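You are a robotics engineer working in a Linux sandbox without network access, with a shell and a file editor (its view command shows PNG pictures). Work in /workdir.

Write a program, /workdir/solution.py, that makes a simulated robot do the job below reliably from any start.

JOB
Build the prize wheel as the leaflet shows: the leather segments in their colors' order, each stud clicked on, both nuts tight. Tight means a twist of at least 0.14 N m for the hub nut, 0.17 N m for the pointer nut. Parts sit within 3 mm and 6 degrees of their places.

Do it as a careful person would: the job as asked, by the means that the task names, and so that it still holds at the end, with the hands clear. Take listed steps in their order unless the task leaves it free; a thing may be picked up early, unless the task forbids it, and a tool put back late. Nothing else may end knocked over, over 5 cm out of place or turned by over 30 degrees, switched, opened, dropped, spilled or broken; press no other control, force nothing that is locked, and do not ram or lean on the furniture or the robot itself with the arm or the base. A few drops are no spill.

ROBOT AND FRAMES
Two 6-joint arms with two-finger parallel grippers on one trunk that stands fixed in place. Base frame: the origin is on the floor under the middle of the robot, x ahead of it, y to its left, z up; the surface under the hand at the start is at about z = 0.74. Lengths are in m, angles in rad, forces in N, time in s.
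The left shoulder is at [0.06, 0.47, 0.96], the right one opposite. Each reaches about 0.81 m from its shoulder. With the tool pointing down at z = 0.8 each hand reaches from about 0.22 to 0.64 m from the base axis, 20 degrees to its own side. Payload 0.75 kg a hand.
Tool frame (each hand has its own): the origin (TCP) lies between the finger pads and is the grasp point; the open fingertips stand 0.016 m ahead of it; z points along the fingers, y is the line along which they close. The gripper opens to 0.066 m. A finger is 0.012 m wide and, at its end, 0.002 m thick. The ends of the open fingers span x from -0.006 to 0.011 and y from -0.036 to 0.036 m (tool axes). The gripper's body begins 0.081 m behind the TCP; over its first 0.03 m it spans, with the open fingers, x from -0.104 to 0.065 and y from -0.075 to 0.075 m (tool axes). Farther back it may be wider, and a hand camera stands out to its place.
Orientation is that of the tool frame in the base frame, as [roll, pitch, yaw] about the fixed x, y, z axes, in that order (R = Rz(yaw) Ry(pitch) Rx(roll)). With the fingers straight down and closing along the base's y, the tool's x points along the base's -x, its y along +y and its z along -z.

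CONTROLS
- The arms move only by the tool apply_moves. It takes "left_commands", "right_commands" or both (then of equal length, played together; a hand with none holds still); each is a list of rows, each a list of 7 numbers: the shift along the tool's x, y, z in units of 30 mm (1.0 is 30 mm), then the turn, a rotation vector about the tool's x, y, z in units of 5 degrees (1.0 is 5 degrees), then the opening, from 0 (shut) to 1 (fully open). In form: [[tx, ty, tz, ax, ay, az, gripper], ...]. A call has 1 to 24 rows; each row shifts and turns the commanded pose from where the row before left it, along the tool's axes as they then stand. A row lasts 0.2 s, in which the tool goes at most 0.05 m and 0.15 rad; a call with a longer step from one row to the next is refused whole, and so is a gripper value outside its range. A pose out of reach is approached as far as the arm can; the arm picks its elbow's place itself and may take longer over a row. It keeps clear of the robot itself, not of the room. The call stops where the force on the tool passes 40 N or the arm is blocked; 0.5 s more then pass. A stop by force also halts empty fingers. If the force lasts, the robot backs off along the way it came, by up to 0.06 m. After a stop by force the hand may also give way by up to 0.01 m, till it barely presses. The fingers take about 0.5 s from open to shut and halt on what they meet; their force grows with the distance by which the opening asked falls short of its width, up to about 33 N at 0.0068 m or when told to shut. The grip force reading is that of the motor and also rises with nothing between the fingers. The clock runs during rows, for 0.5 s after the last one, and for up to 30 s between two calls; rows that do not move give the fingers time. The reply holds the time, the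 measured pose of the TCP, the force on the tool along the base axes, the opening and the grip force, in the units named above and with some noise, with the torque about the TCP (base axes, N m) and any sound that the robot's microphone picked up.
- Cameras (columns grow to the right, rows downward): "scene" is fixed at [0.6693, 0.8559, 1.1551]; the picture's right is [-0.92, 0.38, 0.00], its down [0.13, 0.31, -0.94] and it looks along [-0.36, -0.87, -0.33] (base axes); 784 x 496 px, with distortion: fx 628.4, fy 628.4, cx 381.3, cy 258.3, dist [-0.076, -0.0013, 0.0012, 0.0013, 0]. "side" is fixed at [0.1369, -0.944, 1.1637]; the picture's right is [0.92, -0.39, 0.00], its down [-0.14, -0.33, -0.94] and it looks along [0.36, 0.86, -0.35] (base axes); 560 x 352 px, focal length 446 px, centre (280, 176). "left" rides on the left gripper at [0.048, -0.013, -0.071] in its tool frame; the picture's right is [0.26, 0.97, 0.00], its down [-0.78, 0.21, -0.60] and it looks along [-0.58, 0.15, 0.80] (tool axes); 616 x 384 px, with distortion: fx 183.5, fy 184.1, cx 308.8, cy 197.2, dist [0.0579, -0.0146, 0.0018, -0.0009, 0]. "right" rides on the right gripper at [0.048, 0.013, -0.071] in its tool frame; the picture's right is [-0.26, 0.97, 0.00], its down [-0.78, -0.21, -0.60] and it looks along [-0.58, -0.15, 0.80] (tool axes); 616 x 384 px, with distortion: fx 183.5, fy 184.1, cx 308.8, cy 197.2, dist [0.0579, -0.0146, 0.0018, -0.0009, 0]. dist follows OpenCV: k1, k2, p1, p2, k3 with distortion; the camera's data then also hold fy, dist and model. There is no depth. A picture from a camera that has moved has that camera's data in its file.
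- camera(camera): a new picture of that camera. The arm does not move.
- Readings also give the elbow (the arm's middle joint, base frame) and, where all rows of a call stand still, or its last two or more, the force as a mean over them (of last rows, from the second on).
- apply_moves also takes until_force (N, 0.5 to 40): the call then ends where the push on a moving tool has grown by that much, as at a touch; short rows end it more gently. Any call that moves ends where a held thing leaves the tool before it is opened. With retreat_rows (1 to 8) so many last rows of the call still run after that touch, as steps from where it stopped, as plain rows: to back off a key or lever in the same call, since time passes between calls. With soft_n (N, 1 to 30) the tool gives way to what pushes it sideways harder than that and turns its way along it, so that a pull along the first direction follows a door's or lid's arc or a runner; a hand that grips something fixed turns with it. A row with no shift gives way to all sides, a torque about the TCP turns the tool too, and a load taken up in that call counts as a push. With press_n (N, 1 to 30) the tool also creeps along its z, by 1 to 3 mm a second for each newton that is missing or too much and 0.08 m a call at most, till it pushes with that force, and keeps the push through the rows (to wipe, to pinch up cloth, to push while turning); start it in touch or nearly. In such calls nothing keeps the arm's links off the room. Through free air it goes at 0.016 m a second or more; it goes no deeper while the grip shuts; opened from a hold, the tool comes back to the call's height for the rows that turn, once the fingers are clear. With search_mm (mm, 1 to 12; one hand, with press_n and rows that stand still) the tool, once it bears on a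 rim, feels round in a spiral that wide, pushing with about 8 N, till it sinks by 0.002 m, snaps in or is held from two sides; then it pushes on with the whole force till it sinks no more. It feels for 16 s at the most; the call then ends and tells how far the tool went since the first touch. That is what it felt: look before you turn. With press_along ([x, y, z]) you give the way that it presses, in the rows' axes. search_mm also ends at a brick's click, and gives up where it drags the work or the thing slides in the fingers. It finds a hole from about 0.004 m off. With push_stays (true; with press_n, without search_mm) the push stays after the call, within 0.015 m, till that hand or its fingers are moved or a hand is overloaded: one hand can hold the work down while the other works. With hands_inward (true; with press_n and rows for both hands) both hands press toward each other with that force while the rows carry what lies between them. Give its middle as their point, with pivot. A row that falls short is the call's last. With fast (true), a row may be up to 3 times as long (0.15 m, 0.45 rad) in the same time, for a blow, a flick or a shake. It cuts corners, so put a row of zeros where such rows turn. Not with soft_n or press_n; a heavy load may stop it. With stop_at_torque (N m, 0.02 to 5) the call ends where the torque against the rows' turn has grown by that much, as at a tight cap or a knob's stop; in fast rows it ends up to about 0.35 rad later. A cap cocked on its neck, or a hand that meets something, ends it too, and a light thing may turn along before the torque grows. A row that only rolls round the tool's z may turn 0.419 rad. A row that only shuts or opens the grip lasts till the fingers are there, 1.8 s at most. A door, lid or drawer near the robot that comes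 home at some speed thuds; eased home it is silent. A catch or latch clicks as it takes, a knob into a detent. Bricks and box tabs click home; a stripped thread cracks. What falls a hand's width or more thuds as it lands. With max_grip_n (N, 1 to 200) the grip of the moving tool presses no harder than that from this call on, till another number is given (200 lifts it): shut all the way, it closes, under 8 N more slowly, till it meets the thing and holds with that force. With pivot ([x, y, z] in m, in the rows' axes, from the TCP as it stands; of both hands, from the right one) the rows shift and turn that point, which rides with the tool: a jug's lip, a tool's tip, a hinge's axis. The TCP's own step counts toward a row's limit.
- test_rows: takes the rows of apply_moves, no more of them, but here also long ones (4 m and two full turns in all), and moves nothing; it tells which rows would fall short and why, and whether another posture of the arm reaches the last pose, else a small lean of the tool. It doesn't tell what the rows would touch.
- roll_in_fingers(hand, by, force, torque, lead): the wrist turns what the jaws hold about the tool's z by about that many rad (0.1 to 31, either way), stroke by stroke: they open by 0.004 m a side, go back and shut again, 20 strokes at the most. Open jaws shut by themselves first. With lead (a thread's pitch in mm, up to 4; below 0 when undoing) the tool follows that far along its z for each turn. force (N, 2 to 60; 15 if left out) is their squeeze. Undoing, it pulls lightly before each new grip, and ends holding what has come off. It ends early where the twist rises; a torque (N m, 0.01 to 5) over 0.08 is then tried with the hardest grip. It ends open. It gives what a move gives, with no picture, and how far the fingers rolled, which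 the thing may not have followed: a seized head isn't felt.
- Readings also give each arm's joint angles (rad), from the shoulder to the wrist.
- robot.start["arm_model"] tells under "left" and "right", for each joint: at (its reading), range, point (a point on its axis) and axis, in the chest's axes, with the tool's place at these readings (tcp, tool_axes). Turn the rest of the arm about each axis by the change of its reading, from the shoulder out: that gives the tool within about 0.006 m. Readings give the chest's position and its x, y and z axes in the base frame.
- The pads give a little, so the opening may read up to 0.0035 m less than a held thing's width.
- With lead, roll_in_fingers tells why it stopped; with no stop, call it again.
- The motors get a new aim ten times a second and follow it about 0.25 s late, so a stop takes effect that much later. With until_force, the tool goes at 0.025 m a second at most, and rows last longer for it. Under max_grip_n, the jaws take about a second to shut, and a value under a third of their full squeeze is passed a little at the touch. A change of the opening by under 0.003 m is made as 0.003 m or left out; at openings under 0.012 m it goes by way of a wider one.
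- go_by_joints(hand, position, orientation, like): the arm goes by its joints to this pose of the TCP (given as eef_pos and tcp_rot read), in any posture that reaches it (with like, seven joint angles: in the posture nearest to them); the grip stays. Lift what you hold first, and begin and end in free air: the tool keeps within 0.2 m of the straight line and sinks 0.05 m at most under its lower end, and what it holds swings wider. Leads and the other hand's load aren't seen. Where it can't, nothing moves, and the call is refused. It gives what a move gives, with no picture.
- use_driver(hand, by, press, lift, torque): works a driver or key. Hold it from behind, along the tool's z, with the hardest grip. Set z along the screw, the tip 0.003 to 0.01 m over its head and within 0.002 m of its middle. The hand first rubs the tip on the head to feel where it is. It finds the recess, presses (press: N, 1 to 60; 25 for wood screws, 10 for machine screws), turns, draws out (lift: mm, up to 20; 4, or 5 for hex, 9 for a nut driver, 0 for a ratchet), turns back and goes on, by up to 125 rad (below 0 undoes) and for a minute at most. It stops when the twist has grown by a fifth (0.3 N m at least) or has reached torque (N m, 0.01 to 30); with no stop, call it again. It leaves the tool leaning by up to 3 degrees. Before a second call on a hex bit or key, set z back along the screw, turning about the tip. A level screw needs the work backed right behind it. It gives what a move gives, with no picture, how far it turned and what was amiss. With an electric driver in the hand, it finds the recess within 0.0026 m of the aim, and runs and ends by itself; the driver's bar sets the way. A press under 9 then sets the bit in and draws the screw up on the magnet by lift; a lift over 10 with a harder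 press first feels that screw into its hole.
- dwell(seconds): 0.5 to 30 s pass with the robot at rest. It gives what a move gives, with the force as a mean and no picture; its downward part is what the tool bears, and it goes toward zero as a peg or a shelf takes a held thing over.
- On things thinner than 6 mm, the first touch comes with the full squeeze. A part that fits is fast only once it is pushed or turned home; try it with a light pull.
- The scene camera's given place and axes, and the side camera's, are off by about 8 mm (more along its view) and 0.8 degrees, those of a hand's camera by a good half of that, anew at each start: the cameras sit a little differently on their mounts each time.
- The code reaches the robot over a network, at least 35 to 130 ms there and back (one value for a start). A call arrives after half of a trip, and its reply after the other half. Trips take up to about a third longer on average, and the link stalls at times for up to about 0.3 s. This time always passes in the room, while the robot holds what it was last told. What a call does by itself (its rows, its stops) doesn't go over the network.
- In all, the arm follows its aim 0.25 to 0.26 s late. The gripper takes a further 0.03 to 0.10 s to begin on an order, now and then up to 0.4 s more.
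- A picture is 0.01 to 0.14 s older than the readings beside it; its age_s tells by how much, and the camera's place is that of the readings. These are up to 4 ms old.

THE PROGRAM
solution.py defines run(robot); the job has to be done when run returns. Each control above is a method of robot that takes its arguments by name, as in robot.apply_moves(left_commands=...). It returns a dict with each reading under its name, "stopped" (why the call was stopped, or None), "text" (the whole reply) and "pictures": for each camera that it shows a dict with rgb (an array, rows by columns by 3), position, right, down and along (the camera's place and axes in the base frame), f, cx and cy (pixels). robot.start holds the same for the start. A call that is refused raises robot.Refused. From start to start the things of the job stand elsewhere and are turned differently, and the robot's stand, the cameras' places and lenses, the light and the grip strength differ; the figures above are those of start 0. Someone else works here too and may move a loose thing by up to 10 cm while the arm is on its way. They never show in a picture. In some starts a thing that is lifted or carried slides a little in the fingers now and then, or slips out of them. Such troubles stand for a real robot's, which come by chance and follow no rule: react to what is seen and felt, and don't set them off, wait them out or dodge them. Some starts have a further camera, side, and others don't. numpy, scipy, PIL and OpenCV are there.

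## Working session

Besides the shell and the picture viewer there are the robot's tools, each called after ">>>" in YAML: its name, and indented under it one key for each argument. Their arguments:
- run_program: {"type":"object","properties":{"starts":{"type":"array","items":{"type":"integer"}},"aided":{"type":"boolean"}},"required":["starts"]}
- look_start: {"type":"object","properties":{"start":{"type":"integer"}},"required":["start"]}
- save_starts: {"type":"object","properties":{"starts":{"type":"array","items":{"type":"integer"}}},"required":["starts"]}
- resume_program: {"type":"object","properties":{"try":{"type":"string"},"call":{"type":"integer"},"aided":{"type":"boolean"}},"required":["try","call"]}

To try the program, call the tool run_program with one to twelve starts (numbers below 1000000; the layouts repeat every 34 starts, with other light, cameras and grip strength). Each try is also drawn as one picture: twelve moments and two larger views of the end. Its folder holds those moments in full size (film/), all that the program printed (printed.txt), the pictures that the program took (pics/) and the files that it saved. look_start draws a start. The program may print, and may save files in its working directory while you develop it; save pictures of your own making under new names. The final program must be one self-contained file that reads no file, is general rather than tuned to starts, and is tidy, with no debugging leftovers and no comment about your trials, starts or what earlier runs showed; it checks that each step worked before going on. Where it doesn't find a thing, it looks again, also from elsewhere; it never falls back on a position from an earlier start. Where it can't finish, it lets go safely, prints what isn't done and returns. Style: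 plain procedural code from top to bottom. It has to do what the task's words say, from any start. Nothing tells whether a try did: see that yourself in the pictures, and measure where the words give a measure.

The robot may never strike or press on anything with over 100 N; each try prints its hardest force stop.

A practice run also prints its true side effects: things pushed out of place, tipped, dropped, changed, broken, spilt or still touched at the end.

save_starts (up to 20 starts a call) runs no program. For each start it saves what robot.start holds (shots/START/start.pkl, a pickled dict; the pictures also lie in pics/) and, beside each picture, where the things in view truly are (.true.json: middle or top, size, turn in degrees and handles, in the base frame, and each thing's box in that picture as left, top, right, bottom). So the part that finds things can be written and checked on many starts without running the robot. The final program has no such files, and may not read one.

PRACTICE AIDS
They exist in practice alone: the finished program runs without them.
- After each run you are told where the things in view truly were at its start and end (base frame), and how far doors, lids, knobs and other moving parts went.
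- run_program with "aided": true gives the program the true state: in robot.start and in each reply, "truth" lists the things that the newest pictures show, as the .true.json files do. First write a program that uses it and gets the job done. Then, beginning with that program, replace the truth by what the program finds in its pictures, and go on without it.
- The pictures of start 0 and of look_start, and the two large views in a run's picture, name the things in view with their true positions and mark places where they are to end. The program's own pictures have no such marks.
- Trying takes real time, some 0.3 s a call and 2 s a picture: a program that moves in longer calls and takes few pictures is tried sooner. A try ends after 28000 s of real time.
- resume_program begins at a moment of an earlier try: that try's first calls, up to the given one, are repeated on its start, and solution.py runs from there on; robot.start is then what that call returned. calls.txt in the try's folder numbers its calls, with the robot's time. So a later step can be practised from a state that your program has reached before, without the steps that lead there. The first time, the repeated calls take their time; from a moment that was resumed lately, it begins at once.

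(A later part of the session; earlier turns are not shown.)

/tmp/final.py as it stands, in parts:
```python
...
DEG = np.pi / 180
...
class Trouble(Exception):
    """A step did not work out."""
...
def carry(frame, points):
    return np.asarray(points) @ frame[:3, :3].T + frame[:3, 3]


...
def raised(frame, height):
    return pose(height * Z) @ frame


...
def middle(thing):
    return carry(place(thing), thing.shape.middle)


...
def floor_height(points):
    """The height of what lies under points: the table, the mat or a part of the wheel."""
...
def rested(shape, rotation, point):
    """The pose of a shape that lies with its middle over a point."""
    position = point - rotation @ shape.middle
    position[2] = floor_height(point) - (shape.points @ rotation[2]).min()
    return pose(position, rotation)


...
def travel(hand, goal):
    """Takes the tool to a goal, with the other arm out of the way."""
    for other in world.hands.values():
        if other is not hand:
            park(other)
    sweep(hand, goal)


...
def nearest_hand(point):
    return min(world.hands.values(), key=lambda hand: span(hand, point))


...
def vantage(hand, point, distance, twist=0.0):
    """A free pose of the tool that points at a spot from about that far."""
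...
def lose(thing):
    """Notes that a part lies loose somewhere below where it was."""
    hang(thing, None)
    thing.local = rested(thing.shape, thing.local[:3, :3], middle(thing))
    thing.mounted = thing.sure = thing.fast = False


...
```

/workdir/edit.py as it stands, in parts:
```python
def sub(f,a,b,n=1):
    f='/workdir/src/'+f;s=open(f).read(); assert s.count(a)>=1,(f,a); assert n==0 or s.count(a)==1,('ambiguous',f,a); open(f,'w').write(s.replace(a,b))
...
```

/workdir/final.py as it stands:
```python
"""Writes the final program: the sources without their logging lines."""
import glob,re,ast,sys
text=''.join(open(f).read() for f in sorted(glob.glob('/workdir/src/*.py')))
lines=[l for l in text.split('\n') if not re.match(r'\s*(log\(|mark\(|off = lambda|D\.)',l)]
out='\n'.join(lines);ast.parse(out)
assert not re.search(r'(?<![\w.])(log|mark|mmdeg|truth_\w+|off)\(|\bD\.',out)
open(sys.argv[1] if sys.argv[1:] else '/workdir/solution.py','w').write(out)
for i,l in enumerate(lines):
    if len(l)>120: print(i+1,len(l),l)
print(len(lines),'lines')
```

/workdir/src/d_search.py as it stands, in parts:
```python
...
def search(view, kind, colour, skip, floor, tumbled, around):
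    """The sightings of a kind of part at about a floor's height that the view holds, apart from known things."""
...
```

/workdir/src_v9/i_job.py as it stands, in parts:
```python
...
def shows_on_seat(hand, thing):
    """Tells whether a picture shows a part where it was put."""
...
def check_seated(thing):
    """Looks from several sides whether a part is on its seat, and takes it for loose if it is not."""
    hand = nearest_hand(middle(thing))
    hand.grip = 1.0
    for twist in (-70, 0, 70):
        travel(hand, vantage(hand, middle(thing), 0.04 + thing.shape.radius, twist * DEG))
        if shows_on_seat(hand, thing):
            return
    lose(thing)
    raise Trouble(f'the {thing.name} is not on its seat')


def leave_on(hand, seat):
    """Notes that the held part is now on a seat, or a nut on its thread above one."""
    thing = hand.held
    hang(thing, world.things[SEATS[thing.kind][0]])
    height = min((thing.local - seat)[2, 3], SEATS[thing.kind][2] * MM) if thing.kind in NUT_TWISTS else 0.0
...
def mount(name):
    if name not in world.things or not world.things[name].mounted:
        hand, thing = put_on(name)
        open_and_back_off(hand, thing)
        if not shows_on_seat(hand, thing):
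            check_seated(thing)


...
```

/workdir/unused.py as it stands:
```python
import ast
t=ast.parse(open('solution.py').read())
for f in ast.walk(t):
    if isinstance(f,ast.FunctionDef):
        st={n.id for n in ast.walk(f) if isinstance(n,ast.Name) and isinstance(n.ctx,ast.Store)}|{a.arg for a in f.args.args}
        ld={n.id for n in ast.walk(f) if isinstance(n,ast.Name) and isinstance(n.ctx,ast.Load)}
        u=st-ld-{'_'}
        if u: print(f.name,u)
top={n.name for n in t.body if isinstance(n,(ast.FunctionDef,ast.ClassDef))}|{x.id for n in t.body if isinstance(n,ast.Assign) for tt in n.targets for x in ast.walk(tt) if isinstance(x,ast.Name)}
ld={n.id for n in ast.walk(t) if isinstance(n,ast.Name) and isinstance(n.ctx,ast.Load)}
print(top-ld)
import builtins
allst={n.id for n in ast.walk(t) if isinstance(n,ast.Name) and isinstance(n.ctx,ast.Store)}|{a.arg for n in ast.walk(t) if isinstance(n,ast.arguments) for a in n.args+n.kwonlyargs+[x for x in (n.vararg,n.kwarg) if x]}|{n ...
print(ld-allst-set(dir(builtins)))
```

View /workdir/m3.png

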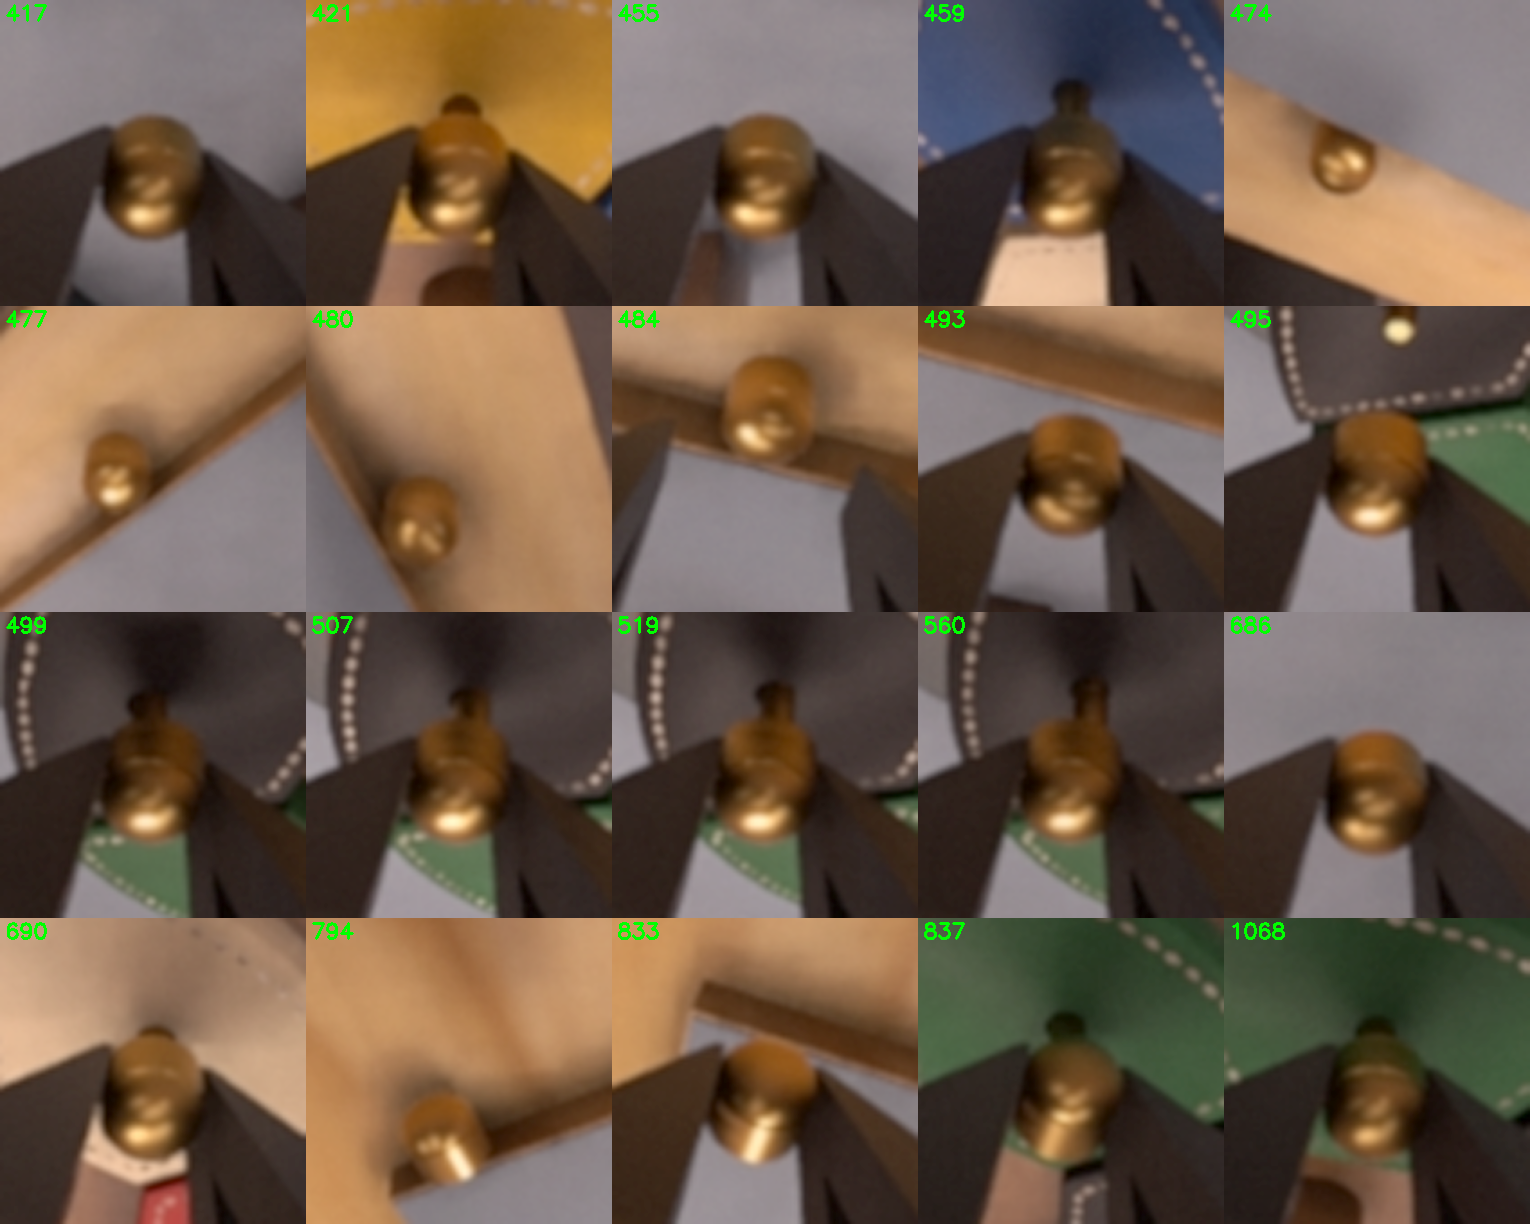

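```bash
cd /workdir; python3 - <<'E'
import glob,re,collections
C=collections.defaultdict(collections.Counter)
for f in sorted(glob.glob('runs/03[3-8]*/log.txt')):
    n=0;name=None
    for l in open(f):
        m=re.search(r'STATE (.*)_held',l)
        if m: name=m[1];n=0
        elif ' ready ' in l: n+=1
        elif name and (' LEFT ' in l or 'TROUBLE' in l or '_on call' in l):
            k=name.split()[0]; k='segment' if k in('blue','cream','red','green','black','yellow') else k
            C[k][(n,'X' if 'TROUBLE' in l else '')]+=1
            if k=='stud' and n>3: print(f,name,n,l[:100].strip())
            name=None
for k,c in C.items(): print(k,sorted(c.items()))
E
```

```text
runs/035_start225/log.txt stud 1 8 [715 1132] LEFT stud 1 [ 0.2  0.1 -0.3  0.1 -0.1  0. ] T:far
runs/035_start225/log.txt stud 2 9 [880 1378] LEFT stud 2 [ 0.6 -0.6  0.6 -0.  -0.   0. ] T:[ 9. -0.  1.] y180 t0 z[0.811, 0.826]
runs/035_start225/log.txt stud 6 6 [1317 2198] LEFT stud 6 [ 1.3  0.   1.2 -0.2  0.4  0. ] T:[ 8. -0. -1.] y52 t0 z[0.811, 0.826]
runs/035_start229/log.txt stud 5 4 [905 1403] LEFT stud 5 [ 0.9 -0.3  0.7 -0.3  0.3  0. ] T:[-5. -6. -0.] y-144 t0 z[0.811, 0.826]
runs/035_start230/log.txt stud 3 4 [658 1050] LEFT stud 3 [ 0.2 -0.1 -0.1  0.1  0.1 -0. ] T:[-2.  4.  1.] y129 t0 z[0.811, 0.826]
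runs/035_start230/log.txt stud 4 4 [809 1319] LEFT stud 4 [ 0.3  0.  -0.1 -0.   0.1 -0. ] T:[-2.  3.  1.] y176 t0 z[0.811, 0.826]
runs/035_start231/log.txt stud 1 5 [495 806] LEFT stud 1 [ 0.6  0.2  0.6  0.1 -0.1  0. ] T:far
runs/035_start232/log.txt stud 6 4 [983 1635] LEFT stud 6 [ 0.9  0.2  0.3 -0.1  0.  -0. ] T:[-3.  2.  1.] y118 t0 z[0.811, 0.826]
runs/035_start233/log.txt stud 3 4 [609 993] LEFT stud 3 [-0.   1.  -2.4 -0.2  0.   0. ] T:far
runs/035_start233/log.txt stud 4 8 [759 1223] LEFT stud 4 [-0.3 -0.1  0.1  0.   0.   0. ] T:[ 4. 10.  1.] y110 t0 z[0.811, 0.826]
runs/035_start236/log.txt stud 3 5 [630 1006] LEFT stud 3 [ 0.9 -0.1  1.5  0.2  0.1 -0. ] T:far
runs/035_start236/log.txt stud 6 9 [928 1539] LEFT stud 6 [ 0.7  0.1  1.3 -0.3  0.1  0. ] T:[ 5.  4. -0.] y-16 t0 z[0.811, 0.826]
runs/035_start237/log.txt stud 4 7 [737 1173] LEFT stud 4 [ 0.5 -0.   0.7 -0.2  0.1 -0. ] T:[3. 1. 1.] y-57 t0 z[0.811, 0.826]
runs/035_start237/log.txt stud 5 4 [837 1326] LEFT stud 5 [-0.   0.2 -0.5 -0.1 -0.   0. ] T:[3. 2. 1.] y157 t0 z[0.811, 0.826]
runs/035_start237/log.txt stud 6 12 [1053 1663] TROUBLE the stud 6 does not find its pin
runs/035_start237/log.txt stud 6 12 [1241 1906] TROUBLE the stud 6 does not find its pin
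runs/035_start237/log.txt stud 6 12 [1419 2134] TROUBLE the stud 6 does not find its pin
runs/035_start237/log.txt stud 6 12 [1594 2361] TROUBLE the stud 6 does not find its pin
runs/035_start237/log.txt stud 6 12 [1746 2556] TROUBLE the stud 6 does not find its pin
runs/035_start237/log.txt stud 6 12 [1923 2791] TROUBLE the stud 6 does not find its pin
runs/036_start272/log.txt stud 1 4 [552 842] LEFT stud 1 [-0.8 -1.1  0.4 -0.1  0.1  0. ] T:far
runs/036_start272/log.txt stud 4 4 [765 1215] LEFT stud 4 [-0.  -0.8  0.8  0.  -0.   0. ] T:[10.  5.  0.] y43 t0 z[0.811, 0.826]
runs/036_start274/log.txt stud 4 12 [752 1230] TROUBLE the stud 4 does not find its pin
runs/036_start274/log.txt stud 4 6 [875 1414] LEFT stud 4 [ 0.5  0.6  0.  -0.1  0.2 -0. ] T:[-2.  1.  2.] y20 t0 z[0.811, 0.826]
runs/036_start274/log.txt stud 6 4 [1021 1663] LEFT stud 6 [-0.2  1.  -1.2 -0.2 -0.1  0. ] T:far
runs/036_start276/log.txt stud 2 5 [437 710] LEFT stud 2 [ 0.4  0.2 -0.2  0.   0.  -0. ] T:far
runs/036_start276/log.txt stud 5 10 [729 1194] LEFT stud 5 [-0.4 -0.2 -0.1  0.1 -0.1 -0. ] T:[-3.  2.  1.] y-66 t0 z[0.811, 0.826]
runs/036_start277/log.txt stud 6 4 [838 1474] LEFT stud 6 [ 0.6 -0.1  1.1 -0.1  0.1 -0. ] T:[-2. -1. -0.] y69 t0 z[0.811, 0.826]
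runs/036_start302/log.txt stud 4 4 [872 1476] LEFT stud 4 [ 0.1 -0.3  0.3 -0.  -0.  -0. ] T:[ 1. -3.  1.] y53 t0 z[0.811, 0.826]
runs/036_start305/log.txt stud 5 12 [851 1437] TROUBLE the stud 5 does not find its pin
runs/037_start273/log.txt stud 5 4 [734 1194] LEFT stud 5 [ 0.2 -0.1  0.9 -0.   0.1  0. ] T:[-7.  5.  0.] y-6 t0 z[0.811, 0.826]
runs/037_start278/log.txt stud 3 6 [537 827] LEFT stud 3 [ 0.6  0.2  0.3 -0.1 -0.  -0. ] T:[-5. -5.  1.] y17 t0 z[0.811, 0.826]
runs/037_start278/log.txt stud 5 4 [700 1116] LEFT stud 5 [ 0.4 -0.4  0.5  0.1 -0.1 -0. ] T:[-5. -4.  1.] y-128 t0 z[0.811, 0.826]
runs/037_start284/log.txt stud 4 4 [840 1333] LEFT stud 4 [ 0.8 -0.9  1.1  0.1 -0.   0. ] T:far
runs/037_start284/log.txt stud 5 4 [951 1516] LEFT stud 5 [ 0.9  0.   1.6 -0.   0.1 -0. ] T:[-0. -1. -1.] y-4 t0 z[0.811, 0.826]
runs/037_start287/log.txt stud 1 12 [1024 1508] TROUBLE the stud 1 does not find its pin
runs/037_start287/log.txt stud 1 6 [1140 1671] LEFT stud 1 [ 0.   1.4 -2.6 -0.2  0.   0. ] T:far
runs/037_start287/log.txt stud 2 6 [1254 1838] LEFT stud 2 [ 1.1  1.   0.7 -0.1  0.1 -0. ] T:far
runs/037_start289/log.txt stud 1 4 [609 984] LEFT stud 1 [ 0.6  0.3  0.2 -0.2  0.  -0. ] T:far
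runs/037_start289/log.txt stud 4 5 [848 1393] LEFT stud 4 [ 0.2 -0.6  0.3  0.2  0.1 -0. ] T:[-3. -1.  1.] y-108 t0 z[0.811, 0.826]
runs/037_start291/log.txt stud 2 7 [560 914] LEFT stud 2 [ 0.5 -0.1  0.8 -0.1  0.1 -0. ] T:far
runs/037_start291/log.txt stud 3 12 [777 1240] TROUBLE the stud 3 does not find its pin
runs/037_start291/log.txt stud 5 12 [1100 1792] TROUBLE the stud 5 does not find its pin
runs/037_start291/log.txt stud 6 12 [1409 2288] TROUBLE the stud 6 does not find its pin
runs/037_start292/log.txt stud 5 4 [694 1144] LEFT stud 5 [-0.1 -0.1 -0.4  0.4  0.1 -0. ] T:[ 2. -0.  1.] y-38 t0 z[0.811, 0.826]
runs/038_start288/log.txt stud 3 12 [962 1569] TROUBLE the stud 3 does not find its pin
runs/038_start288/log.txt stud 3 7 [1104 1786] LEFT stud 3 [ 0.5 -0.2  0.5 -0.2  0.1  0. ] T:[-5.  1.  1.] y66 t0 z[0.811, 0.826]
runs/038_start288/log.txt stud 4 8 [1264 2055] LEFT stud 4 [ 0.9 -1.   1.5  0.2  0.   0. ] T:[-4. -0.  0.] y-37 t0 z[0.811, 0.826]
runs/038_start288/log.txt stud 5 4 [1344 2193] LEFT stud 5 [-1.3  0.1 -2.3 -0.  -0.3 -0. ] T:[-3. -0.  4.] y-124 t0 z[0.811, 0.826]
runs/038_start325/log.txt stud 6 12 [789 1328] TROUBLE the stud 6 does not find its pin
runs/038_start329/log.txt stud 3 5 [1064 1674] LEFT stud 3 [ 0.1 -0.2  0.6  0.1  0.  -0. ] T:far
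runs/038_start329/log.txt stud 5 4 [1235 2003] LEFT stud 5 [ 0.7 -0.2  0.7  0.2 -0.1 -0. ] T:[-2. -0.  1.] y69 t0 z[0.811, 0.826]
runs/038_start329/log.txt stud 6 12 [1505 2464] TROUBLE the stud 6 does not find its pin
runs/038_start329/log.txt stud 6 11 [1693 2728] LEFT stud 6 [ 0.1  0.1 -0.6 -0.1  0.1  0. ] T:[-2.  1.  1.] y5 t0 z[0.811, 0.826]
runs/038_start331/log.txt stud 4 12 [693 1169] TROUBLE the stud 4 does not find its pin
runs/038_start331/log.txt stud 4 7 [838 1408] LEFT stud 4 [ 0.2 -0.4  0.8  0.2  0.  -0. ] T:[-6. -2.  1.] y56 t0 z[0.811, 0.826]
runs/038_start333/log.txt stud 1 10 [810 1208] LEFT stud 1 [ 0.4 -0.4  1.2 -0.1  0.1 -0. ] T:far
runs/038_start333/log.txt stud 3 4 [976 1518] LEFT stud 3 [ 0.6 -0.1  1.3  0.   0.1 -0. ] T:[ 1. -6. -0.] y-33 t0 z[0.811, 0.826]
runs/038_start333/log.txt stud 5 5 [1185 1863] LEFT stud 5 [ 0.7 -0.2  1.4 -0.5  0.3 -0. ] T:[ 1. -8. -1.] y-90 t0 z[0.811, 0.826]
runs/038_start334/log.txt stud 5 11 [691 1165] LEFT stud 5 [0. 0. 0. 0. 0. 0.] T:[-3. -0.  1.] y-110 t0 z[0.811, 0.826]
runs/038_start338/log.txt stud 1 5 [511 834] LEFT stud 1 [ 0.4 -0.   0.3 -0.  -0.1 -0. ] T:far
runs/038_start338/log.txt stud 3 4 [642 1042] LEFT stud 3 [ 0.1 -0.3 -0.   0.   0.  -0. ] T:[4. 4. 1.] y176 t0 z[0.811, 0.826]
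runs/038_start338/log.txt stud 6 9 [937 1615] LEFT stud 6 [-0.6 -1.  -0.1 -0.   0.  -0. ] T:[5. 4. 1.] y-25 t0 z[0.811, 0.826]
bush [((1, ''), 40), ((2, ''), 5), ((4, ''), 2)]
disc [((1, ''), 43), ((2, ''), 2), ((3, ''), 1), ((4, ''), 1), ((12, 'X'), 1)]
segment [((0, 'X'), 2), ((1, ''), 187), ((2, ''), 43), ((3, ''), 15), ((4, ''), 12), ((5, ''), 10), ((6, ''), 9), ((7, ''), 3), ((9, ''), 2), ((11, ''), 1), ((12, 'X'), 4)]
stud [((0, 'X'), 1), ((1, ''), 154), ((2, ''), 52), ((3, ''), 26), ((4, ''), 21), ((5, ''), 7), ((6, ''), 5), ((7, ''), 4), ((8, ''), 3), ((9, ''), 3), ((10, ''), 2), ((11, ''), 2), ((12, 'X'), 16)]
cover [((1, ''), 32), ((2, ''), 7), ((3, ''), 3), ((4, ''), 2)]
hub [((1, ''), 43), ((2, ''), 1)]
post [((1, ''), 41), ((2, ''), 1), ((3, ''), 1), ((4, ''), 1)]
arrow [((0, 'X'), 1), ((1, ''), 41), ((2, ''), 1), ((3, ''), 1), ((8, 'X'), 1)]
pointer [((1, ''), 39), ((1, 'X'), 1), ((2, ''), 3)]
```

```bash
cd /workdir; python3 - <<'E'
from edit import sub
sub('i_job.py','''    """Looks from several sides whether a part is on its seat, and takes it for loose if it is not."""
    hand = nearest_hand(middle(thing))
    hand.grip = 1.0
    for twist in (-70, 0, 70):
        travel(hand, vantage(hand, middle(thing), 0.04 + thing.shape.radius, twist * DEG))
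        if shows_on_seat(hand, thing):
            return
    lose(thing)
    raise Trouble(f'the {thing.name} is not on its seat')
''','''    """Looks from several sides whether a part is on its seat, and takes it for loose if it is not.

    A stud needs two views in its favour, as one that lies next to its pin can hide the pin from one side.
    """
    hand, signs = nearest_hand(middle(thing)), []
    hand.grip = 1.0
    for twist in (-70, 0, 70):
        travel(hand, vantage(hand, middle(thing), 0.04 + thing.shape.radius, twist * DEG))
        signs.append(shows_on_seat(hand, thing))
        if signs.count(True) == (2 if thing.kind == 'stud' else 1):
            return
    if False in signs or True not in signs:
        lose(thing)
        raise Trouble(f'the {thing.name} is not on its seat')
''')
sub('i_job.py','''        if not shows_on_seat(hand, thing):
            check_seated(thing)
''','''        if not shows_on_seat(hand, thing) or thing.kind == 'stud' and thing.score < 0.6:
            check_seated(thing)
''')
E
cat src/d_tiny.py; python3 final.py; python3 unused.py; cp solution.py final_v3.py; diff final_v2.py final_v3.py; (timeout 100 python3 t11.py 378)
```

```text
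# ---------------------------------------------------------------- finding small shiny parts by their outline

# The radius and the height (mm) of the circle that each of them shows from above.
CIRCLES = {'pointer nut': (12.2, 13.5), 'stud': (7.8, 7.5)}
ALL_STANCES = [spin(yaw * Z) @ spin(tilt * DEG * Y) for tilt in (0, 30, 60, 90, 110, 130, 155, 180)
               for yaw in np.linspace(0, 2 * np.pi, max(1, round(18 * np.sin(tilt * DEG))), endpoint=False)]


def edge_field(rgb):
    """A complex number for each pixel: near one in size at a clear edge, with twice the edge's angle."""
    tones = np.log(rgb.clip(0) + 16)
    slopes = (cv2.Sobel(tones, cv2.CV_32F, 1, 0) + 1j * cv2.Sobel(tones, cv2.CV_32F, 0, 1)) / 8
    return np.square(slopes).sum(2) / (np.square(abs(slopes)).sum(2) + 0.027 ** 2)


def round_spots(views, kind, skip):
    """The places at which the views, seen from above, agree on a circle like that of a part; the best first."""
    radius, height = CIRCLES[kind]
    corner = np.array([0.2, -0.7])
    grid = np.dstack(np.meshgrid(corner[0] + np.arange(580) * MM, corner[1] + np.arange(1400) * MM, [0], indexing='ij'))
    floors = floor_height(grid)
    steps = np.arange(-int(radius) - 4, int(radius) + 5)
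    offsets = np.add.outer(1j * steps, steps)
    ring = np.exp(-0.5 * np.square((abs(offsets) - radius) / 1.1))
    kernel = ring / ring.sum() * np.exp(2j * np.angle(offsets))
    totals, weights = np.zeros((2, *floors.shape), np.float32)
    for view in views:
        enter(view)
        camera = place(view.hand.camera)
        free, reach = open_pixels(view, blockers(view, [*skip, world.things['mat']]), 5), camera[2, 3] - MAT
        first, last = ((camera[:2, 3] + np.array([[-reach], [reach]]) - corner) / MM).clip(0).astype(int)
        window = np.s_[first[0]:last[0], first[1]:last[1]]
        for floor in np.unique(floors[window]):
            points = grid[window] + (floor + height * MM) * Z
            seen = carry(inverse(camera), points)
            pixels = project(view, seen).astype(np.float32)
            shown = cv2.remap(free, pixels, None, cv2.INTER_NEAREST) * (seen[..., 2] > 0.02)
            field = edge_field(cv2.remap(view.rgb, pixels, None, cv2.INTER_CUBIC)) * shown
            fit = cv2.filter2D(field.real, -1, kernel.real) + cv2.filter2D(field.imag, -1, kernel.imag)
            weight = shown * (floors[window] == floor) * (1 - (norm((points - camera[:3, 3])[..., :2]) / reach) ** 2)
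            totals[window] += weight.clip(0) * cv2.dilate(fit, disk(3))
            weights[window] += weight.clip(0)
    for hand in world.hands.values():
        recall(hand)
    merit = totals / (weights + 0.4) * in_work_area(grid)
    peaks = (merit == cv2.dilate(merit, disk(2 * int(radius) + 5))) & (merit > 0.2)
    log('spots', kind, np.sort(merit[peaks])[::-1][:8].round(2))
    return list((grid[peaks] + (floors[peaks, None] + height * MM) * Z)[np.argsort(-merit[peaks])])


def match_stance(views, shape, point, skip):
    """The pose in which a part near a point best explains some close views, and how well it does."""
    steps = np.arange(-10, 11) * MM
    shifts = np.dstack(np.meshgrid(steps, steps, [0]))
    floors = {floor_height(point + 0.015 * spin(k * Z)[:, 0]) for k in range(6)}
    frames = [raised(rested(shape, rotation, point), floor - floor_height(point))
              for rotation in ALL_STANCES for floor in floors]
    totals = np.zeros((len(frames), *shifts.shape[:2]))
    for view in views:
        enter(view)
        to_camera, others = inverse(place(view.hand.camera)), blockers(view, skip)
        field, tones = edge_field(view.rgb) * view.inside, np.log(view.rgb.clip(0).mean(2) + 16)
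        moves = project(view, carry(to_camera, point + shifts)) - project(view, carry(to_camera, point))
        girth = np.pi * shape.width * view.lens[0, 0] / carry(to_camera, point)[2] / 1.5

        def sample(image, pixels):
            cells = np.clip((pixels + moves[:, :, None]).round().astype(int), 0, np.array(image.shape[::-1]) - 1)
            return image[cells[..., 1], cells[..., 0]]

        for frame, total in zip(to_camera @ frames, totals):
            points, spans, _ = visible_edges(view, shape, frame, others)
            pixels, across, _ = edge_rows(view, frame, points, spans)
            merit = ((sample(field, pixels) * (across @ [1, -1j]) ** 2).real - 0.15).sum(2) / girth
            for rim in shape.holes:
                centre = carry(frame, rim.mean(0))
                facing = -centre @ frame[:3, 2] / norm(centre) * (1 if rim[0, 2] > 0 else -1)
                hole, face = (sample(tones, project(view, centre + size * (carry(frame, rim) - centre)))
                              for size in (0.4, 1.7))
                darkness = np.percentile(face, 25, axis=2) - hole.mean(2)
                merit += np.clip(2 * facing - 0.5, 0, 1) * np.clip(0.6 * darkness - 0.18, -0.3, 0.18)
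            total += cv2.dilate(merit, disk(3)) / len(views)
    totals += np.interp([lean(frame) / DEG for frame in frames], (0, 30, 60, 90), (0.12, -0.1, -0.1, 0))[:, None, None]
    D.match = totals, frames
    best = np.unravel_index(totals.argmax(), totals.shape)
    return pose(shifts[best[1:]]) @ frames[best[0]], totals[best]
2518 lines
match_stance {'total'}
{'run'}
{'ConvexHull', 'contextlib', 'itertools', 'np', 'cv2', 'Rotation'}
700,701c700,702
<     foot = points[points[:, 2] < points[:, 2].min() + 0.1 * MM].mean(0)
<     position[2] = floor_height(position + foot) - foot[2]
---
>     lowest = points[points[:, 2].argmin()]
>     aslant = abs(wrap(lean(rotation), 90 * DEG)) > 5 * DEG
>     position[2] = floor_height(position + lowest if aslant else point) - lowest[2]
2306,2307c2307,2311
<     """Looks from several sides whether a part is on its seat, and takes it for loose if it is not."""
<     hand = nearest_hand(middle(thing))
---
>     """Looks from several sides whether a part is on its seat, and takes it for loose if it is not.
> 
>     A stud needs two views in its favour, as one that lies next to its pin can hide the pin from one side.
>     """
>     hand, signs = nearest_hand(middle(thing)), []
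2311c2315,2316
<         if shows_on_seat(hand, thing):
---
>         signs.append(shows_on_seat(hand, thing))
>         if signs.count(True) == (2 if thing.kind == 'stud' else 1):
2313,2314c2318,2320
<     lose(thing)
<     raise Trouble(f'the {thing.name} is not on its seat')
---
>     if False in signs or True not in signs:
>         lose(thing)
>         raise Trouble(f'the {thing.name} is not on its seat')
2340c2346
<         if not shows_on_seat(hand, thing):
---
>         if not shows_on_seat(hand, thing) or thing.kind == 'stud' and thing.score < 0.6:
378 [53s] span 0.658 bus:l-30/3.4 dis:l25/2.0 blu:r0/1.2 cre:r0/1.4 red:r0/1.8 gre:r-10/2.7 bla:r0@-105/2.9 Dr Dr bla:r0/1.3 yel:r0/1.4 stu1:l10/1.9 stu2:r0/1.5 stu3:l15/2.4 RIGHT stud 4 left 4.82 25.0 stu4:l20/2.8 stu5:l10@-105/3.4 Dr Dr stu5:l10/1.9 stu6:l10@-120/3.5 Dr Dr stu6:l10/1.9 DRAG right 0 [-0.05 -0.13] cov:r-40/5.0 RELAY cover left 5 1.25 [ 0.37 -0.02  0.75] cov:r0/0.0 Dr Dr Dr hub:- RELAY hub nut left 0 1.13 [ 0.36 -0.01  0.75] hub:r0/0.0 pos:r-35/3.0 arr:- RELAY arrow left 15 2.27 [ 0.37 -0.03  0.75] arr:r0/0.5 poi:- RELAY pointer nut left 0 1.13 [ 0.36 -0.01  0.75] poi:r0/0.0
```

```bash
cd /workdir; python3 - <<'E'
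from edit import sub
sub('d_tiny.py','''    frames = [raised(rested(shape, rotation, point), floor - floor_height(point))
              for rotation in ALL_STANCES for floor in floors]
''','''    frames = [rested(shape, rotation, point) for rotation in ALL_STANCES]
    frames = [raised(frame, floor - carry(frame, shape.points)[:, 2].min()) for frame in frames for floor in floors]
''')
E
python3 final.py; python3 unused.py; cp solution.py final_v3.py; python3 -c "
import solution as s, numpy as np
print('ok')"; awk 'length>120' solution.py | wc -l; grep -n "log(\|mark(\|D\.\|truth" solution.py | grep -v "np.log" | head
```

```text
2518 lines
match_stance {'total'}
{'run'}
{'contextlib', 'ConvexHull', 'cv2', 'np', 'itertools', 'Rotation'}
ok
0
```

>>> run_program:
  starts: [412,427,405,408]

```text
start 412: the program ran to its end; ended at 2689 s after 1599 calls; force stops 0; side effects: none; picture: runs/042_start412/film.png
truly, at the start (base frame, m): wheel plinth middle [0.478, -0.06, 0.8], turned -90.0 degrees; nylon bush middle [0.402, 0.165, 0.76], turned -90.0 degrees; wheel disc middle [0.558, 0.328, 0.769], turned 13.0 degrees; red leather segment middle [0.598, -0.261, 0.759], turned 11.0 degrees; cream leather segment middle [0.326, -0.357, 0.759], turned 179.0 degrees; blue leather segment middle [0.481, -0.245, 0.759], turned 0.0 degrees; yellow leather segment middle [0.592, -0.442, 0.759], turned -30.0 degrees; black leather segment middle [0.454, -0.416, 0.759], turned 3.0 degrees; green leather segment middle [0.388, -0.245, 0.759], turned 0.0 degrees; hub cover middle [0.45, 0.088, 0.761], turned 1.0 degrees; pointer post middle [0.396, 0.102, 0.782], turned 114.0 degrees; pointer arrow middle [0.532, 0.11, 0.757], turned -150.0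 degrees; dome stud middle [0.342, 0.353, 0.759], turned 17.0 degrees; dome stud middle [0.316, 0.04, 0.759], turned 114.0 degrees; dome stud middle [0.345, 0.206, 0.759], turned -70.0 degrees; dome stud middle [0.275, 0.108, 0.747], turned -84.0 degrees
truly, at the end (base frame, m): wheel plinth middle [0.429, -0.184, 0.8], turned -89.0 degrees; nylon bush middle [0.401, -0.184, 0.78], turned 155.0 degrees; wheel disc middle [0.401, -0.184, 0.805], turned 150.0 degrees; red leather segment middle [0.463, -0.185, 0.803], turned 0.0 degrees; cream leather segment middle [0.433, -0.131, 0.803], turned 60.0 degrees; blue leather segment middle [0.371, -0.13, 0.803], turned 120.0 degrees; yellow leather segment middle [0.339, -0.184, 0.803], turned -180.0 degrees; black leather segment middle [0.37, -0.238, 0.803], turned -120.0 degrees; green leather segment middle [0.432, -0.238, 0.803], turned -60.0 degrees; hub cover middle [0.401, -0.184, 0.821], turned 153.0 degrees; pointer post middle [0.526, -0.183, 0.802], turned -179.0 degrees; pointer arrow middle [0.504, -0.183, 0.837], turned -90.0 degrees; dome stud middle [0.467, -0.184, 0.818], turned 143.0 degrees; dome stud middle [0.368, -0.241, 0.818], turned 119.0 degrees; dome stud middle [0.434, -0.127, 0.818], turned -136.0 degrees; dome stud middle [0.434, -0.241, 0.818], turned 119.0 degrees
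The wheel is built.

start 427: the program ran to its end; ended at 2776 s after 1656 calls; force stops 0; side effects: none; picture: runs/042_start427/film.png
truly, at the start (base frame, m): wheel plinth middle [0.478, -0.06, 0.8], turned -90.0 degrees; nylon bush middle [0.402, 0.165, 0.76], turned -90.0 degrees; wheel disc middle [0.6, 0.288, 0.769], turned 99.0 degrees; red leather segment middle [0.581, -0.214, 0.759], turned -117.0 degrees; cream leather segment middle [0.346, -0.361, 0.759], turned 28.0 degrees; blue leather segment middle [0.481, -0.245, 0.759], turned 0.0 degrees; yellow leather segment middle [0.586, -0.436, 0.759], turned 123.0 degrees; black leather segment middle [0.485, -0.348, 0.759], turned -2.0 degrees; green leather segment middle [0.381, -0.254, 0.759], turned 88.0 degrees; hub cover middle [0.493, 0.09, 0.761], turned -59.0 degrees; pointer post middle [0.408, 0.098, 0.782], turned -90.0 degrees; pointer arrow middle [0.577, 0.098, 0.757], turned -90.0 degrees; dome stud middle [0.331, 0.368, 0.747], turned -175.0 degrees; dome stud middle [0.336, 0.317, 0.759], turned 148.0 degrees; dome stud middle [0.32, 0.141, 0.759], turned 152.0 degrees; dome stud middle [0.307, 0.091, 0.747], turned 153.0 degrees
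truly, at the end (base frame, m): wheel plinth middle [0.422, -0.193, 0.8], turned -84.0 degrees; nylon bush middle [0.395, -0.195, 0.78], turned -57.0 degrees; wheel disc middle [0.394, -0.195, 0.805], turned -85.0 degrees; red leather segment middle [0.456, -0.19, 0.803], turned 5.0 degrees; cream leather segment middle [0.421, -0.139, 0.803], turned 64.0 degrees; blue leather segment middle [0.359, -0.145, 0.803], turned 125.0 degrees; yellow leather segment middle [0.332, -0.201, 0.803], turned -175.0 degrees; black leather segment middle [0.368, -0.251, 0.803], turned -115.0 degrees; green leather segment middle [0.43, -0.246, 0.803], turned -55.0 degrees; hub cover middle [0.394, -0.195, 0.821], turned 71.0 degrees; pointer post middle [0.519, -0.183, 0.802], turned -84.0 degrees; pointer arrow middle [0.496, -0.185, 0.837], turned -85.0 degrees; dome stud middle [0.366, -0.255, 0.818], turned 15.0 degrees; dome stud middle [0.46, -0.19, 0.818], turned 12.0 degrees; dome stud middle [0.423, -0.136, 0.818], turned 162.0 degrees; dome stud middle [0.432, -0.25, 0.818], turned -11.0 degrees
Mishap: the blue cannot be gripped as planned.
Mishap: the stud 6 does not find its pin.
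The wheel is built.

start 405: the program ran to its end; ended at 2341 s after 1301 calls; force stops 0; side effects: none; picture: runs/042_start405/film.png
truly, at the start (base frame, m): wheel plinth middle [0.497, -0.01, 0.8], turned -90.0 degrees; nylon bush middle [0.402, 0.215, 0.76], turned -90.0 degrees; wheel disc middle [0.595, 0.348, 0.769], turned 15.0 degrees; red leather segment middle [0.574, -0.195, 0.759], turned 0.0 degrees; cream leather segment middle [0.403, -0.418, 0.759], turned -7.0 degrees; blue leather segment middle [0.481, -0.195, 0.759], turned 0.0 degrees; yellow leather segment middle [0.594, -0.357, 0.759], turned -168.0 degrees; black leather segment middle [0.483, -0.377, 0.759], turned 179.0 degrees; green leather segment middle [0.388, -0.195, 0.759], turned 0.0 degrees; hub cover middle [0.513, 0.135, 0.761], turned 95.0 degrees; pointer post middle [0.408, 0.148, 0.782], turned -90.0 degrees; pointer arrow middle [0.583, 0.158, 0.757], turned -168.0 degrees; dome stud middle [0.305, 0.357, 0.747], turned 104.0 degrees; dome stud middle [0.277, 0.022, 0.747], turned 93.0 degrees; dome stud middle [0.332, 0.305, 0.759], turned 73.0 degrees; dome stud middle [0.307, -0.093, 0.747], turned 18.0 degrees
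truly, at the end (base frame, m): wheel plinth middle [0.424, -0.196, 0.8], turned -86.0 degrees; nylon bush middle [0.396, -0.198, 0.78], turned 32.0 degrees; wheel disc middle [0.396, -0.198, 0.805], turned -148.0 degrees; red leather segment middle [0.458, -0.196, 0.803], turned 2.0 degrees; cream leather segment middle [0.425, -0.143, 0.803], turned 63.0 degrees; blue leather segment middle [0.363, -0.146, 0.803], turned 123.0 degrees; yellow leather segment middle [0.334, -0.2, 0.803], turned -178.0 degrees; black leather segment middle [0.368, -0.253, 0.803], turned -118.0 degrees; green leather segment middle [0.429, -0.25, 0.803], turned -58.0 degrees; hub cover middle [0.396, -0.198, 0.821], turned 147.0 degrees; pointer post middle [0.522, -0.19, 0.802], turned -176.0 degrees; pointer arrow middle [0.499, -0.191, 0.837], turned -86.0 degrees; dome stud middle [0.366, -0.256, 0.818], turned 136.0 degrees; dome stud middle [0.462, -0.195, 0.818], turned 147.0 degrees; dome stud middle [0.427, -0.139, 0.818], turned 10.0 degrees; dome stud middle [0.432, -0.254, 0.818], turned 70.0 degrees
The wheel is built.

start 408: the program ran to its end; ended at 2360 s after 1357 calls; force stops 0; side effects: none; picture: runs/042_start408/film.png
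truly, at the start (base frame, m): wheel plinth middle [0.478, -0.06, 0.8], turned -90.0 degrees; nylon bush middle [0.402, 0.165, 0.76], turned -90.0 degrees; wheel disc middle [0.559, 0.294, 0.769], turned 171.0 degrees; red leather segment middle [0.574, -0.245, 0.759], turned 0.0 degrees; cream leather segment middle [0.336, -0.45, 0.759], turned 70.0 degrees; blue leather segment middle [0.481, -0.245, 0.759], turned 0.0 degrees; yellow leather segment middle [0.668, -0.36, 0.754], turned 134.0 degrees; black leather segment middle [0.512, -0.352, 0.759], turned 98.0 degrees; green leather segment middle [0.388, -0.245, 0.759], turned 0.0 degrees; hub cover middle [0.475, 0.087, 0.761], turned -57.0 degrees; pointer post middle [0.408, 0.098, 0.782], turned -90.0 degrees; pointer arrow middle [0.599, 0.089, 0.757], turned -118.0 degrees; dome stud middle [0.403, 0.353, 0.759], turned -83.0 degrees; dome stud middle [0.35, 0.279, 0.759], turned -90.0 degrees; dome stud middle [0.318, 0.329, 0.759], turned 81.0 degrees; dome stud middle [0.355, 0.215, 0.759], turned 77.0 degrees
truly, at the end (base frame, m): wheel plinth middle [0.435, -0.206, 0.8], turned -86.0 degrees; nylon bush middle [0.407, -0.208, 0.78], turned -115.0 degrees; wheel disc middle [0.407, -0.208, 0.805], turned -26.0 degrees; red leather segment middle [0.469, -0.205, 0.803], turned 4.0 degrees; cream leather segment middle [0.434, -0.152, 0.803], turned 63.0 degrees; blue leather segment middle [0.373, -0.157, 0.803], turned 123.0 degrees; yellow leather segment middle [0.344, -0.211, 0.803], turned -176.0 degrees; black leather segment middle [0.38, -0.264, 0.803], turned -117.0 degrees; green leather segment middle [0.441, -0.261, 0.803], turned -57.0 degrees; hub cover middle [0.407, -0.208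, 0.821], turned 120.0 degrees; pointer post middle [0.532, -0.199, 0.802], turned -86.0 degrees; pointer arrow middle [0.509, -0.201, 0.837], turned -86.0 degrees; dome stud middle [0.436, -0.149, 0.818], turned -146.0 degrees; dome stud middle [0.473, -0.204, 0.818], turned 166.0 degrees; dome stud middle [0.443, -0.263, 0.818], turned -99.0 degrees; dome stud middle [0.37, -0.153, 0.818], turned 94.0 degrees
The wheel is built.
```

```bash
cd /workdir; for d in runs/040_* runs/042_*; do echo $d $(stat -c '%y' $d/solution.py | cut -c12-19) first $(stat -c '%y' $(ls -tr $d/pics/*.png | head -1) | cut -c12-19) last $(stat -c '%y' $(ls -tr $d/pics/*.png | tail -1) | cut -c12-19) film $(stat -c '%y' $d/film.png | cut -c12-19) $(wc -l < $d/calls.txt); done; cmp solution.py runs/042_start412/solution.py && echo same
python3 - <<'E'
import cv2,numpy as np
ims=[cv2.imread(f'runs/042_start{s}/film.png') for s in (412,427,405,408)]
print([i.shape for i in ims])
E
```

```text
runs/040_start361 17:29:23 first 00:00:00 last 00:00:00 film 00:00:00 1807
runs/040_start375 17:28:51 first 00:00:00 last 00:00:00 film 00:00:00 1774
runs/040_start378 17:29:58 first 00:00:00 last 00:00:00 film 00:00:00 154
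runs/040_start381 17:29:59 first 00:00:00 last 00:00:00 film 00:00:00 1556
runs/040_start384 17:29:57 first 00:00:00 last 00:00:00 film 00:00:00 1298
runs/040_start387 17:28:49 first 00:00:00 last 00:00:00 film 00:00:00 1322
runs/040_start390 17:29:29 first 00:00:00 last 00:00:00 film 00:00:00 1250
runs/040_start393 17:28:50 first 00:00:00 last 00:00:00 film 00:00:00 1594
runs/040_start396 17:29:23 first 00:00:00 last 00:00:00 film 00:00:00 1486
runs/040_start399 17:28:51 first 00:00:00 last 00:00:00 film 00:00:00 1536
runs/040_start402 17:29:27 first 00:00:00 last 00:00:00 film 00:00:00 1512
runs/042_start405 18:53:56 first 00:00:00 last 00:00:00 film 00:00:00 1301
runs/042_start408 18:53:56 first 00:00:00 last 00:00:00 film 00:00:00 1357
runs/042_start412 18:53:56 first 00:00:00 last 00:00:00 film 00:00:00 1599
runs/042_start427 18:53:57 first 00:00:00 last 00:00:00 film 00:00:00 1656
same
[(1000, 1280, 3), (1000, 1280, 3), (1000, 1280, 3), (1000, 1280, 3)]
```

View /workdir/runs/042_start427/film.png

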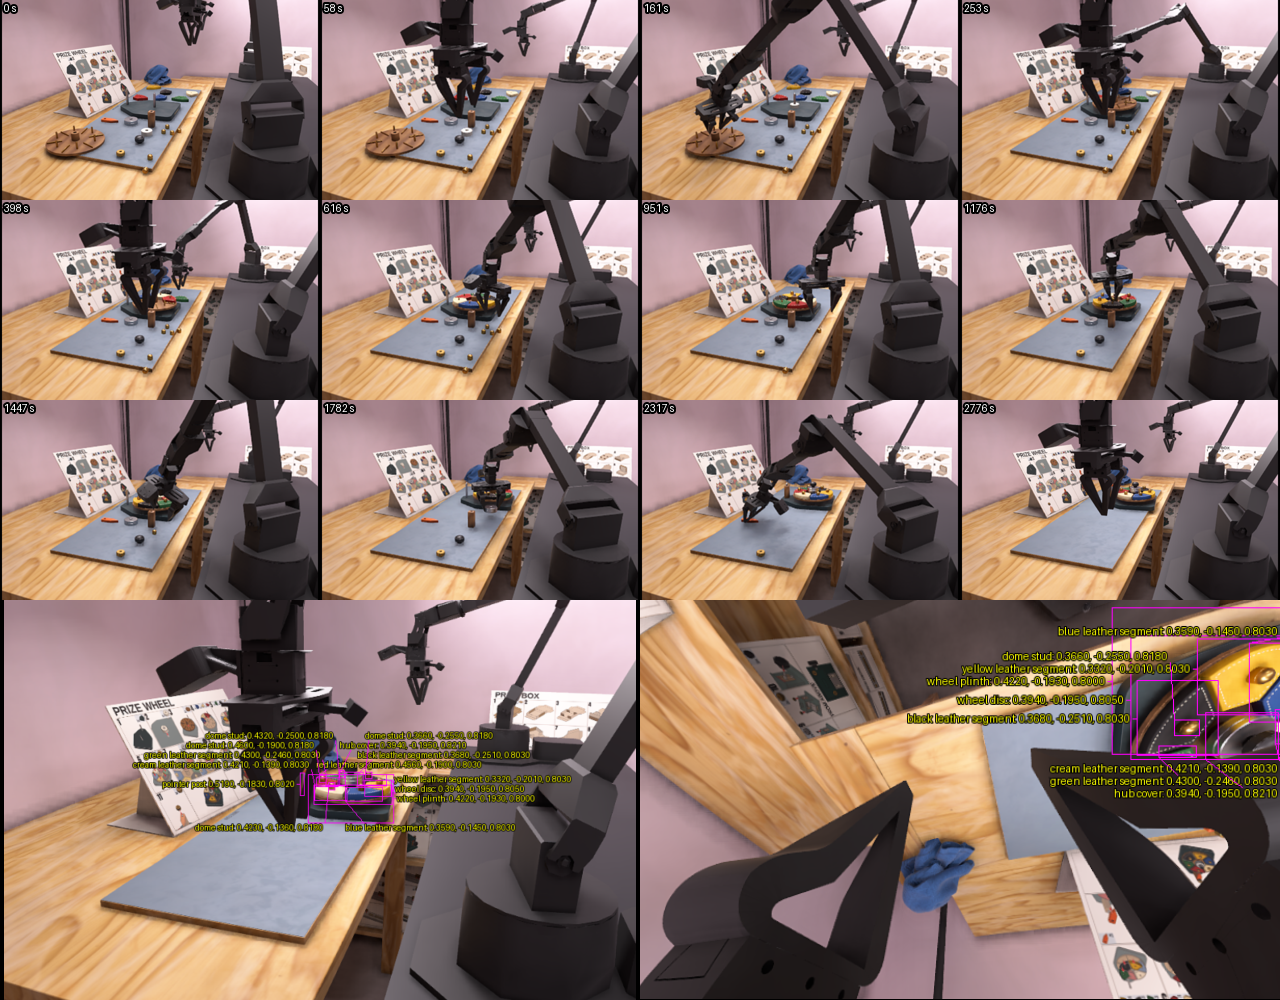

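```bash
cd /workdir; python3 - <<'E'
import cv2,numpy as np,glob,os,json
rows=[]
for s in (412,427,405,408):
    fs=sorted(glob.glob(f'runs/042_start{s}/pics/*_right.png'),key=lambda f:int(os.path.basename(f).split('_')[0]))[-3:]
    row=[]
    for f in fs:
        a=cv2.imread(f)[0:330,60:560]; a=(255*(a/255)**0.8).astype(np.uint8)
        cv2.putText(a,f'{s} {os.path.basename(f)[:4]}',(5,20),0,0.6,(0,255,0),2); row.append(a)
    rows.append(np.hstack(row))
cv2.imwrite('m4.png',np.vstack(rows))
E
for s in 387 390 393 396 399 402; do echo "== $s"; cat runs/040_start$s/printed.txt | cut -c1-120; done; head -40 solution.py; grep -n "open(\|pickle\|import " solution.py; grep -n "#" solution.py | grep -v "# -----" | cut -c1-170
```

```text
== 387
The wheel is built.
== 390
The wheel is built, but these were not seen: post
== 393
Mishap: the red cannot be gripped as planned.
Mishap: the fingers are held up beside the stud 6.
Mishap: the stud 6 does not find its pin.
Mishap: the stud 3 is not on its seat.
Mishap: the stud 3 is not where it was.
Mishap: the stud 3 is not where it was.
Mishap: the stud 3 is not where it was.
Mishap: the stud 3 is not where it was.
Mishap: the stud 3 is not where it was.
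Mishap: the stud 3 is not where it was.
Stopped: the stud 3 is not where it was. Not done: cover not mounted, arrow not mounted, post not mounted, hub nut not m
== 396
Mishap: the left arm was stopped in row 2 (left hand): the held thing left the tool.
Mishap: the black cannot be gripped as planned.
Mishap: the fingers are held up beside the yellow.
Mishap: the left arm was stopped in row 1 (left hand): the held thing left the tool.
The wheel is built.
== 399
Mishap: the post cannot be gripped as planned.
The wheel is built.
== 402
The wheel is built.
"""Builds the prize wheel with two arms, guided by the two hand cameras.

A Kalman filter holds the places of all parts together with the errors of both arms. Every picture
refines it by fitting the parts' edges. Lengths are in metres, except that shapes are written in mm.
"""
import contextlib
import itertools

import cv2
import numpy as np
from scipy.spatial import ConvexHull
from scipy.spatial.transform import Rotation

MM = 0.001
DEG = np.pi / 180
X, Y, Z = np.eye(3)


class Record:
    """Named values."""

    def __init__(self, **values):
        self.__dict__.update(values)


class Trouble(Exception):
    """A step did not work out."""


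# ---------------------------------------------------------------- poses (4 x 4 matrices)

def pose(position=(0, 0, 0), rotation=np.eye(3)):
    result = np.eye(4)
    result[:3, :3], result[:3, 3] = rotation, position
    return result


def spin(vector):
    return cv2.Rodrigues(np.asarray(vector, float))[0]

6:import contextlib
7:import itertools
9:import cv2
10:import numpy as np
11:from scipy.spatial import ConvexHull
12:from scipy.spatial.transform import Rotation
203:# One finger in the tool's axes, with y counted outward from its pad.
504:    # Blur changes a thing's apparent size, so that tells little about a small thing's distance.
551:# Brightness, red over green and green over blue, as logarithms relative to the mat: mean and Cholesky factor.
808:# The radius and the height (mm) of the circle that each of them shows from above.
1297:# Where the pads take each kind of part (mm), and the tool's yaws that fit it (degrees; None for any).
1566:        # A part that has tipped off the mat comes level again when its inner end is pressed.
2006:# For each kind of part: what it sits on, its seat there, and how high over the seat it meets the pin's tip and
2007:# can last be held up by missing the pin (mm).
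```

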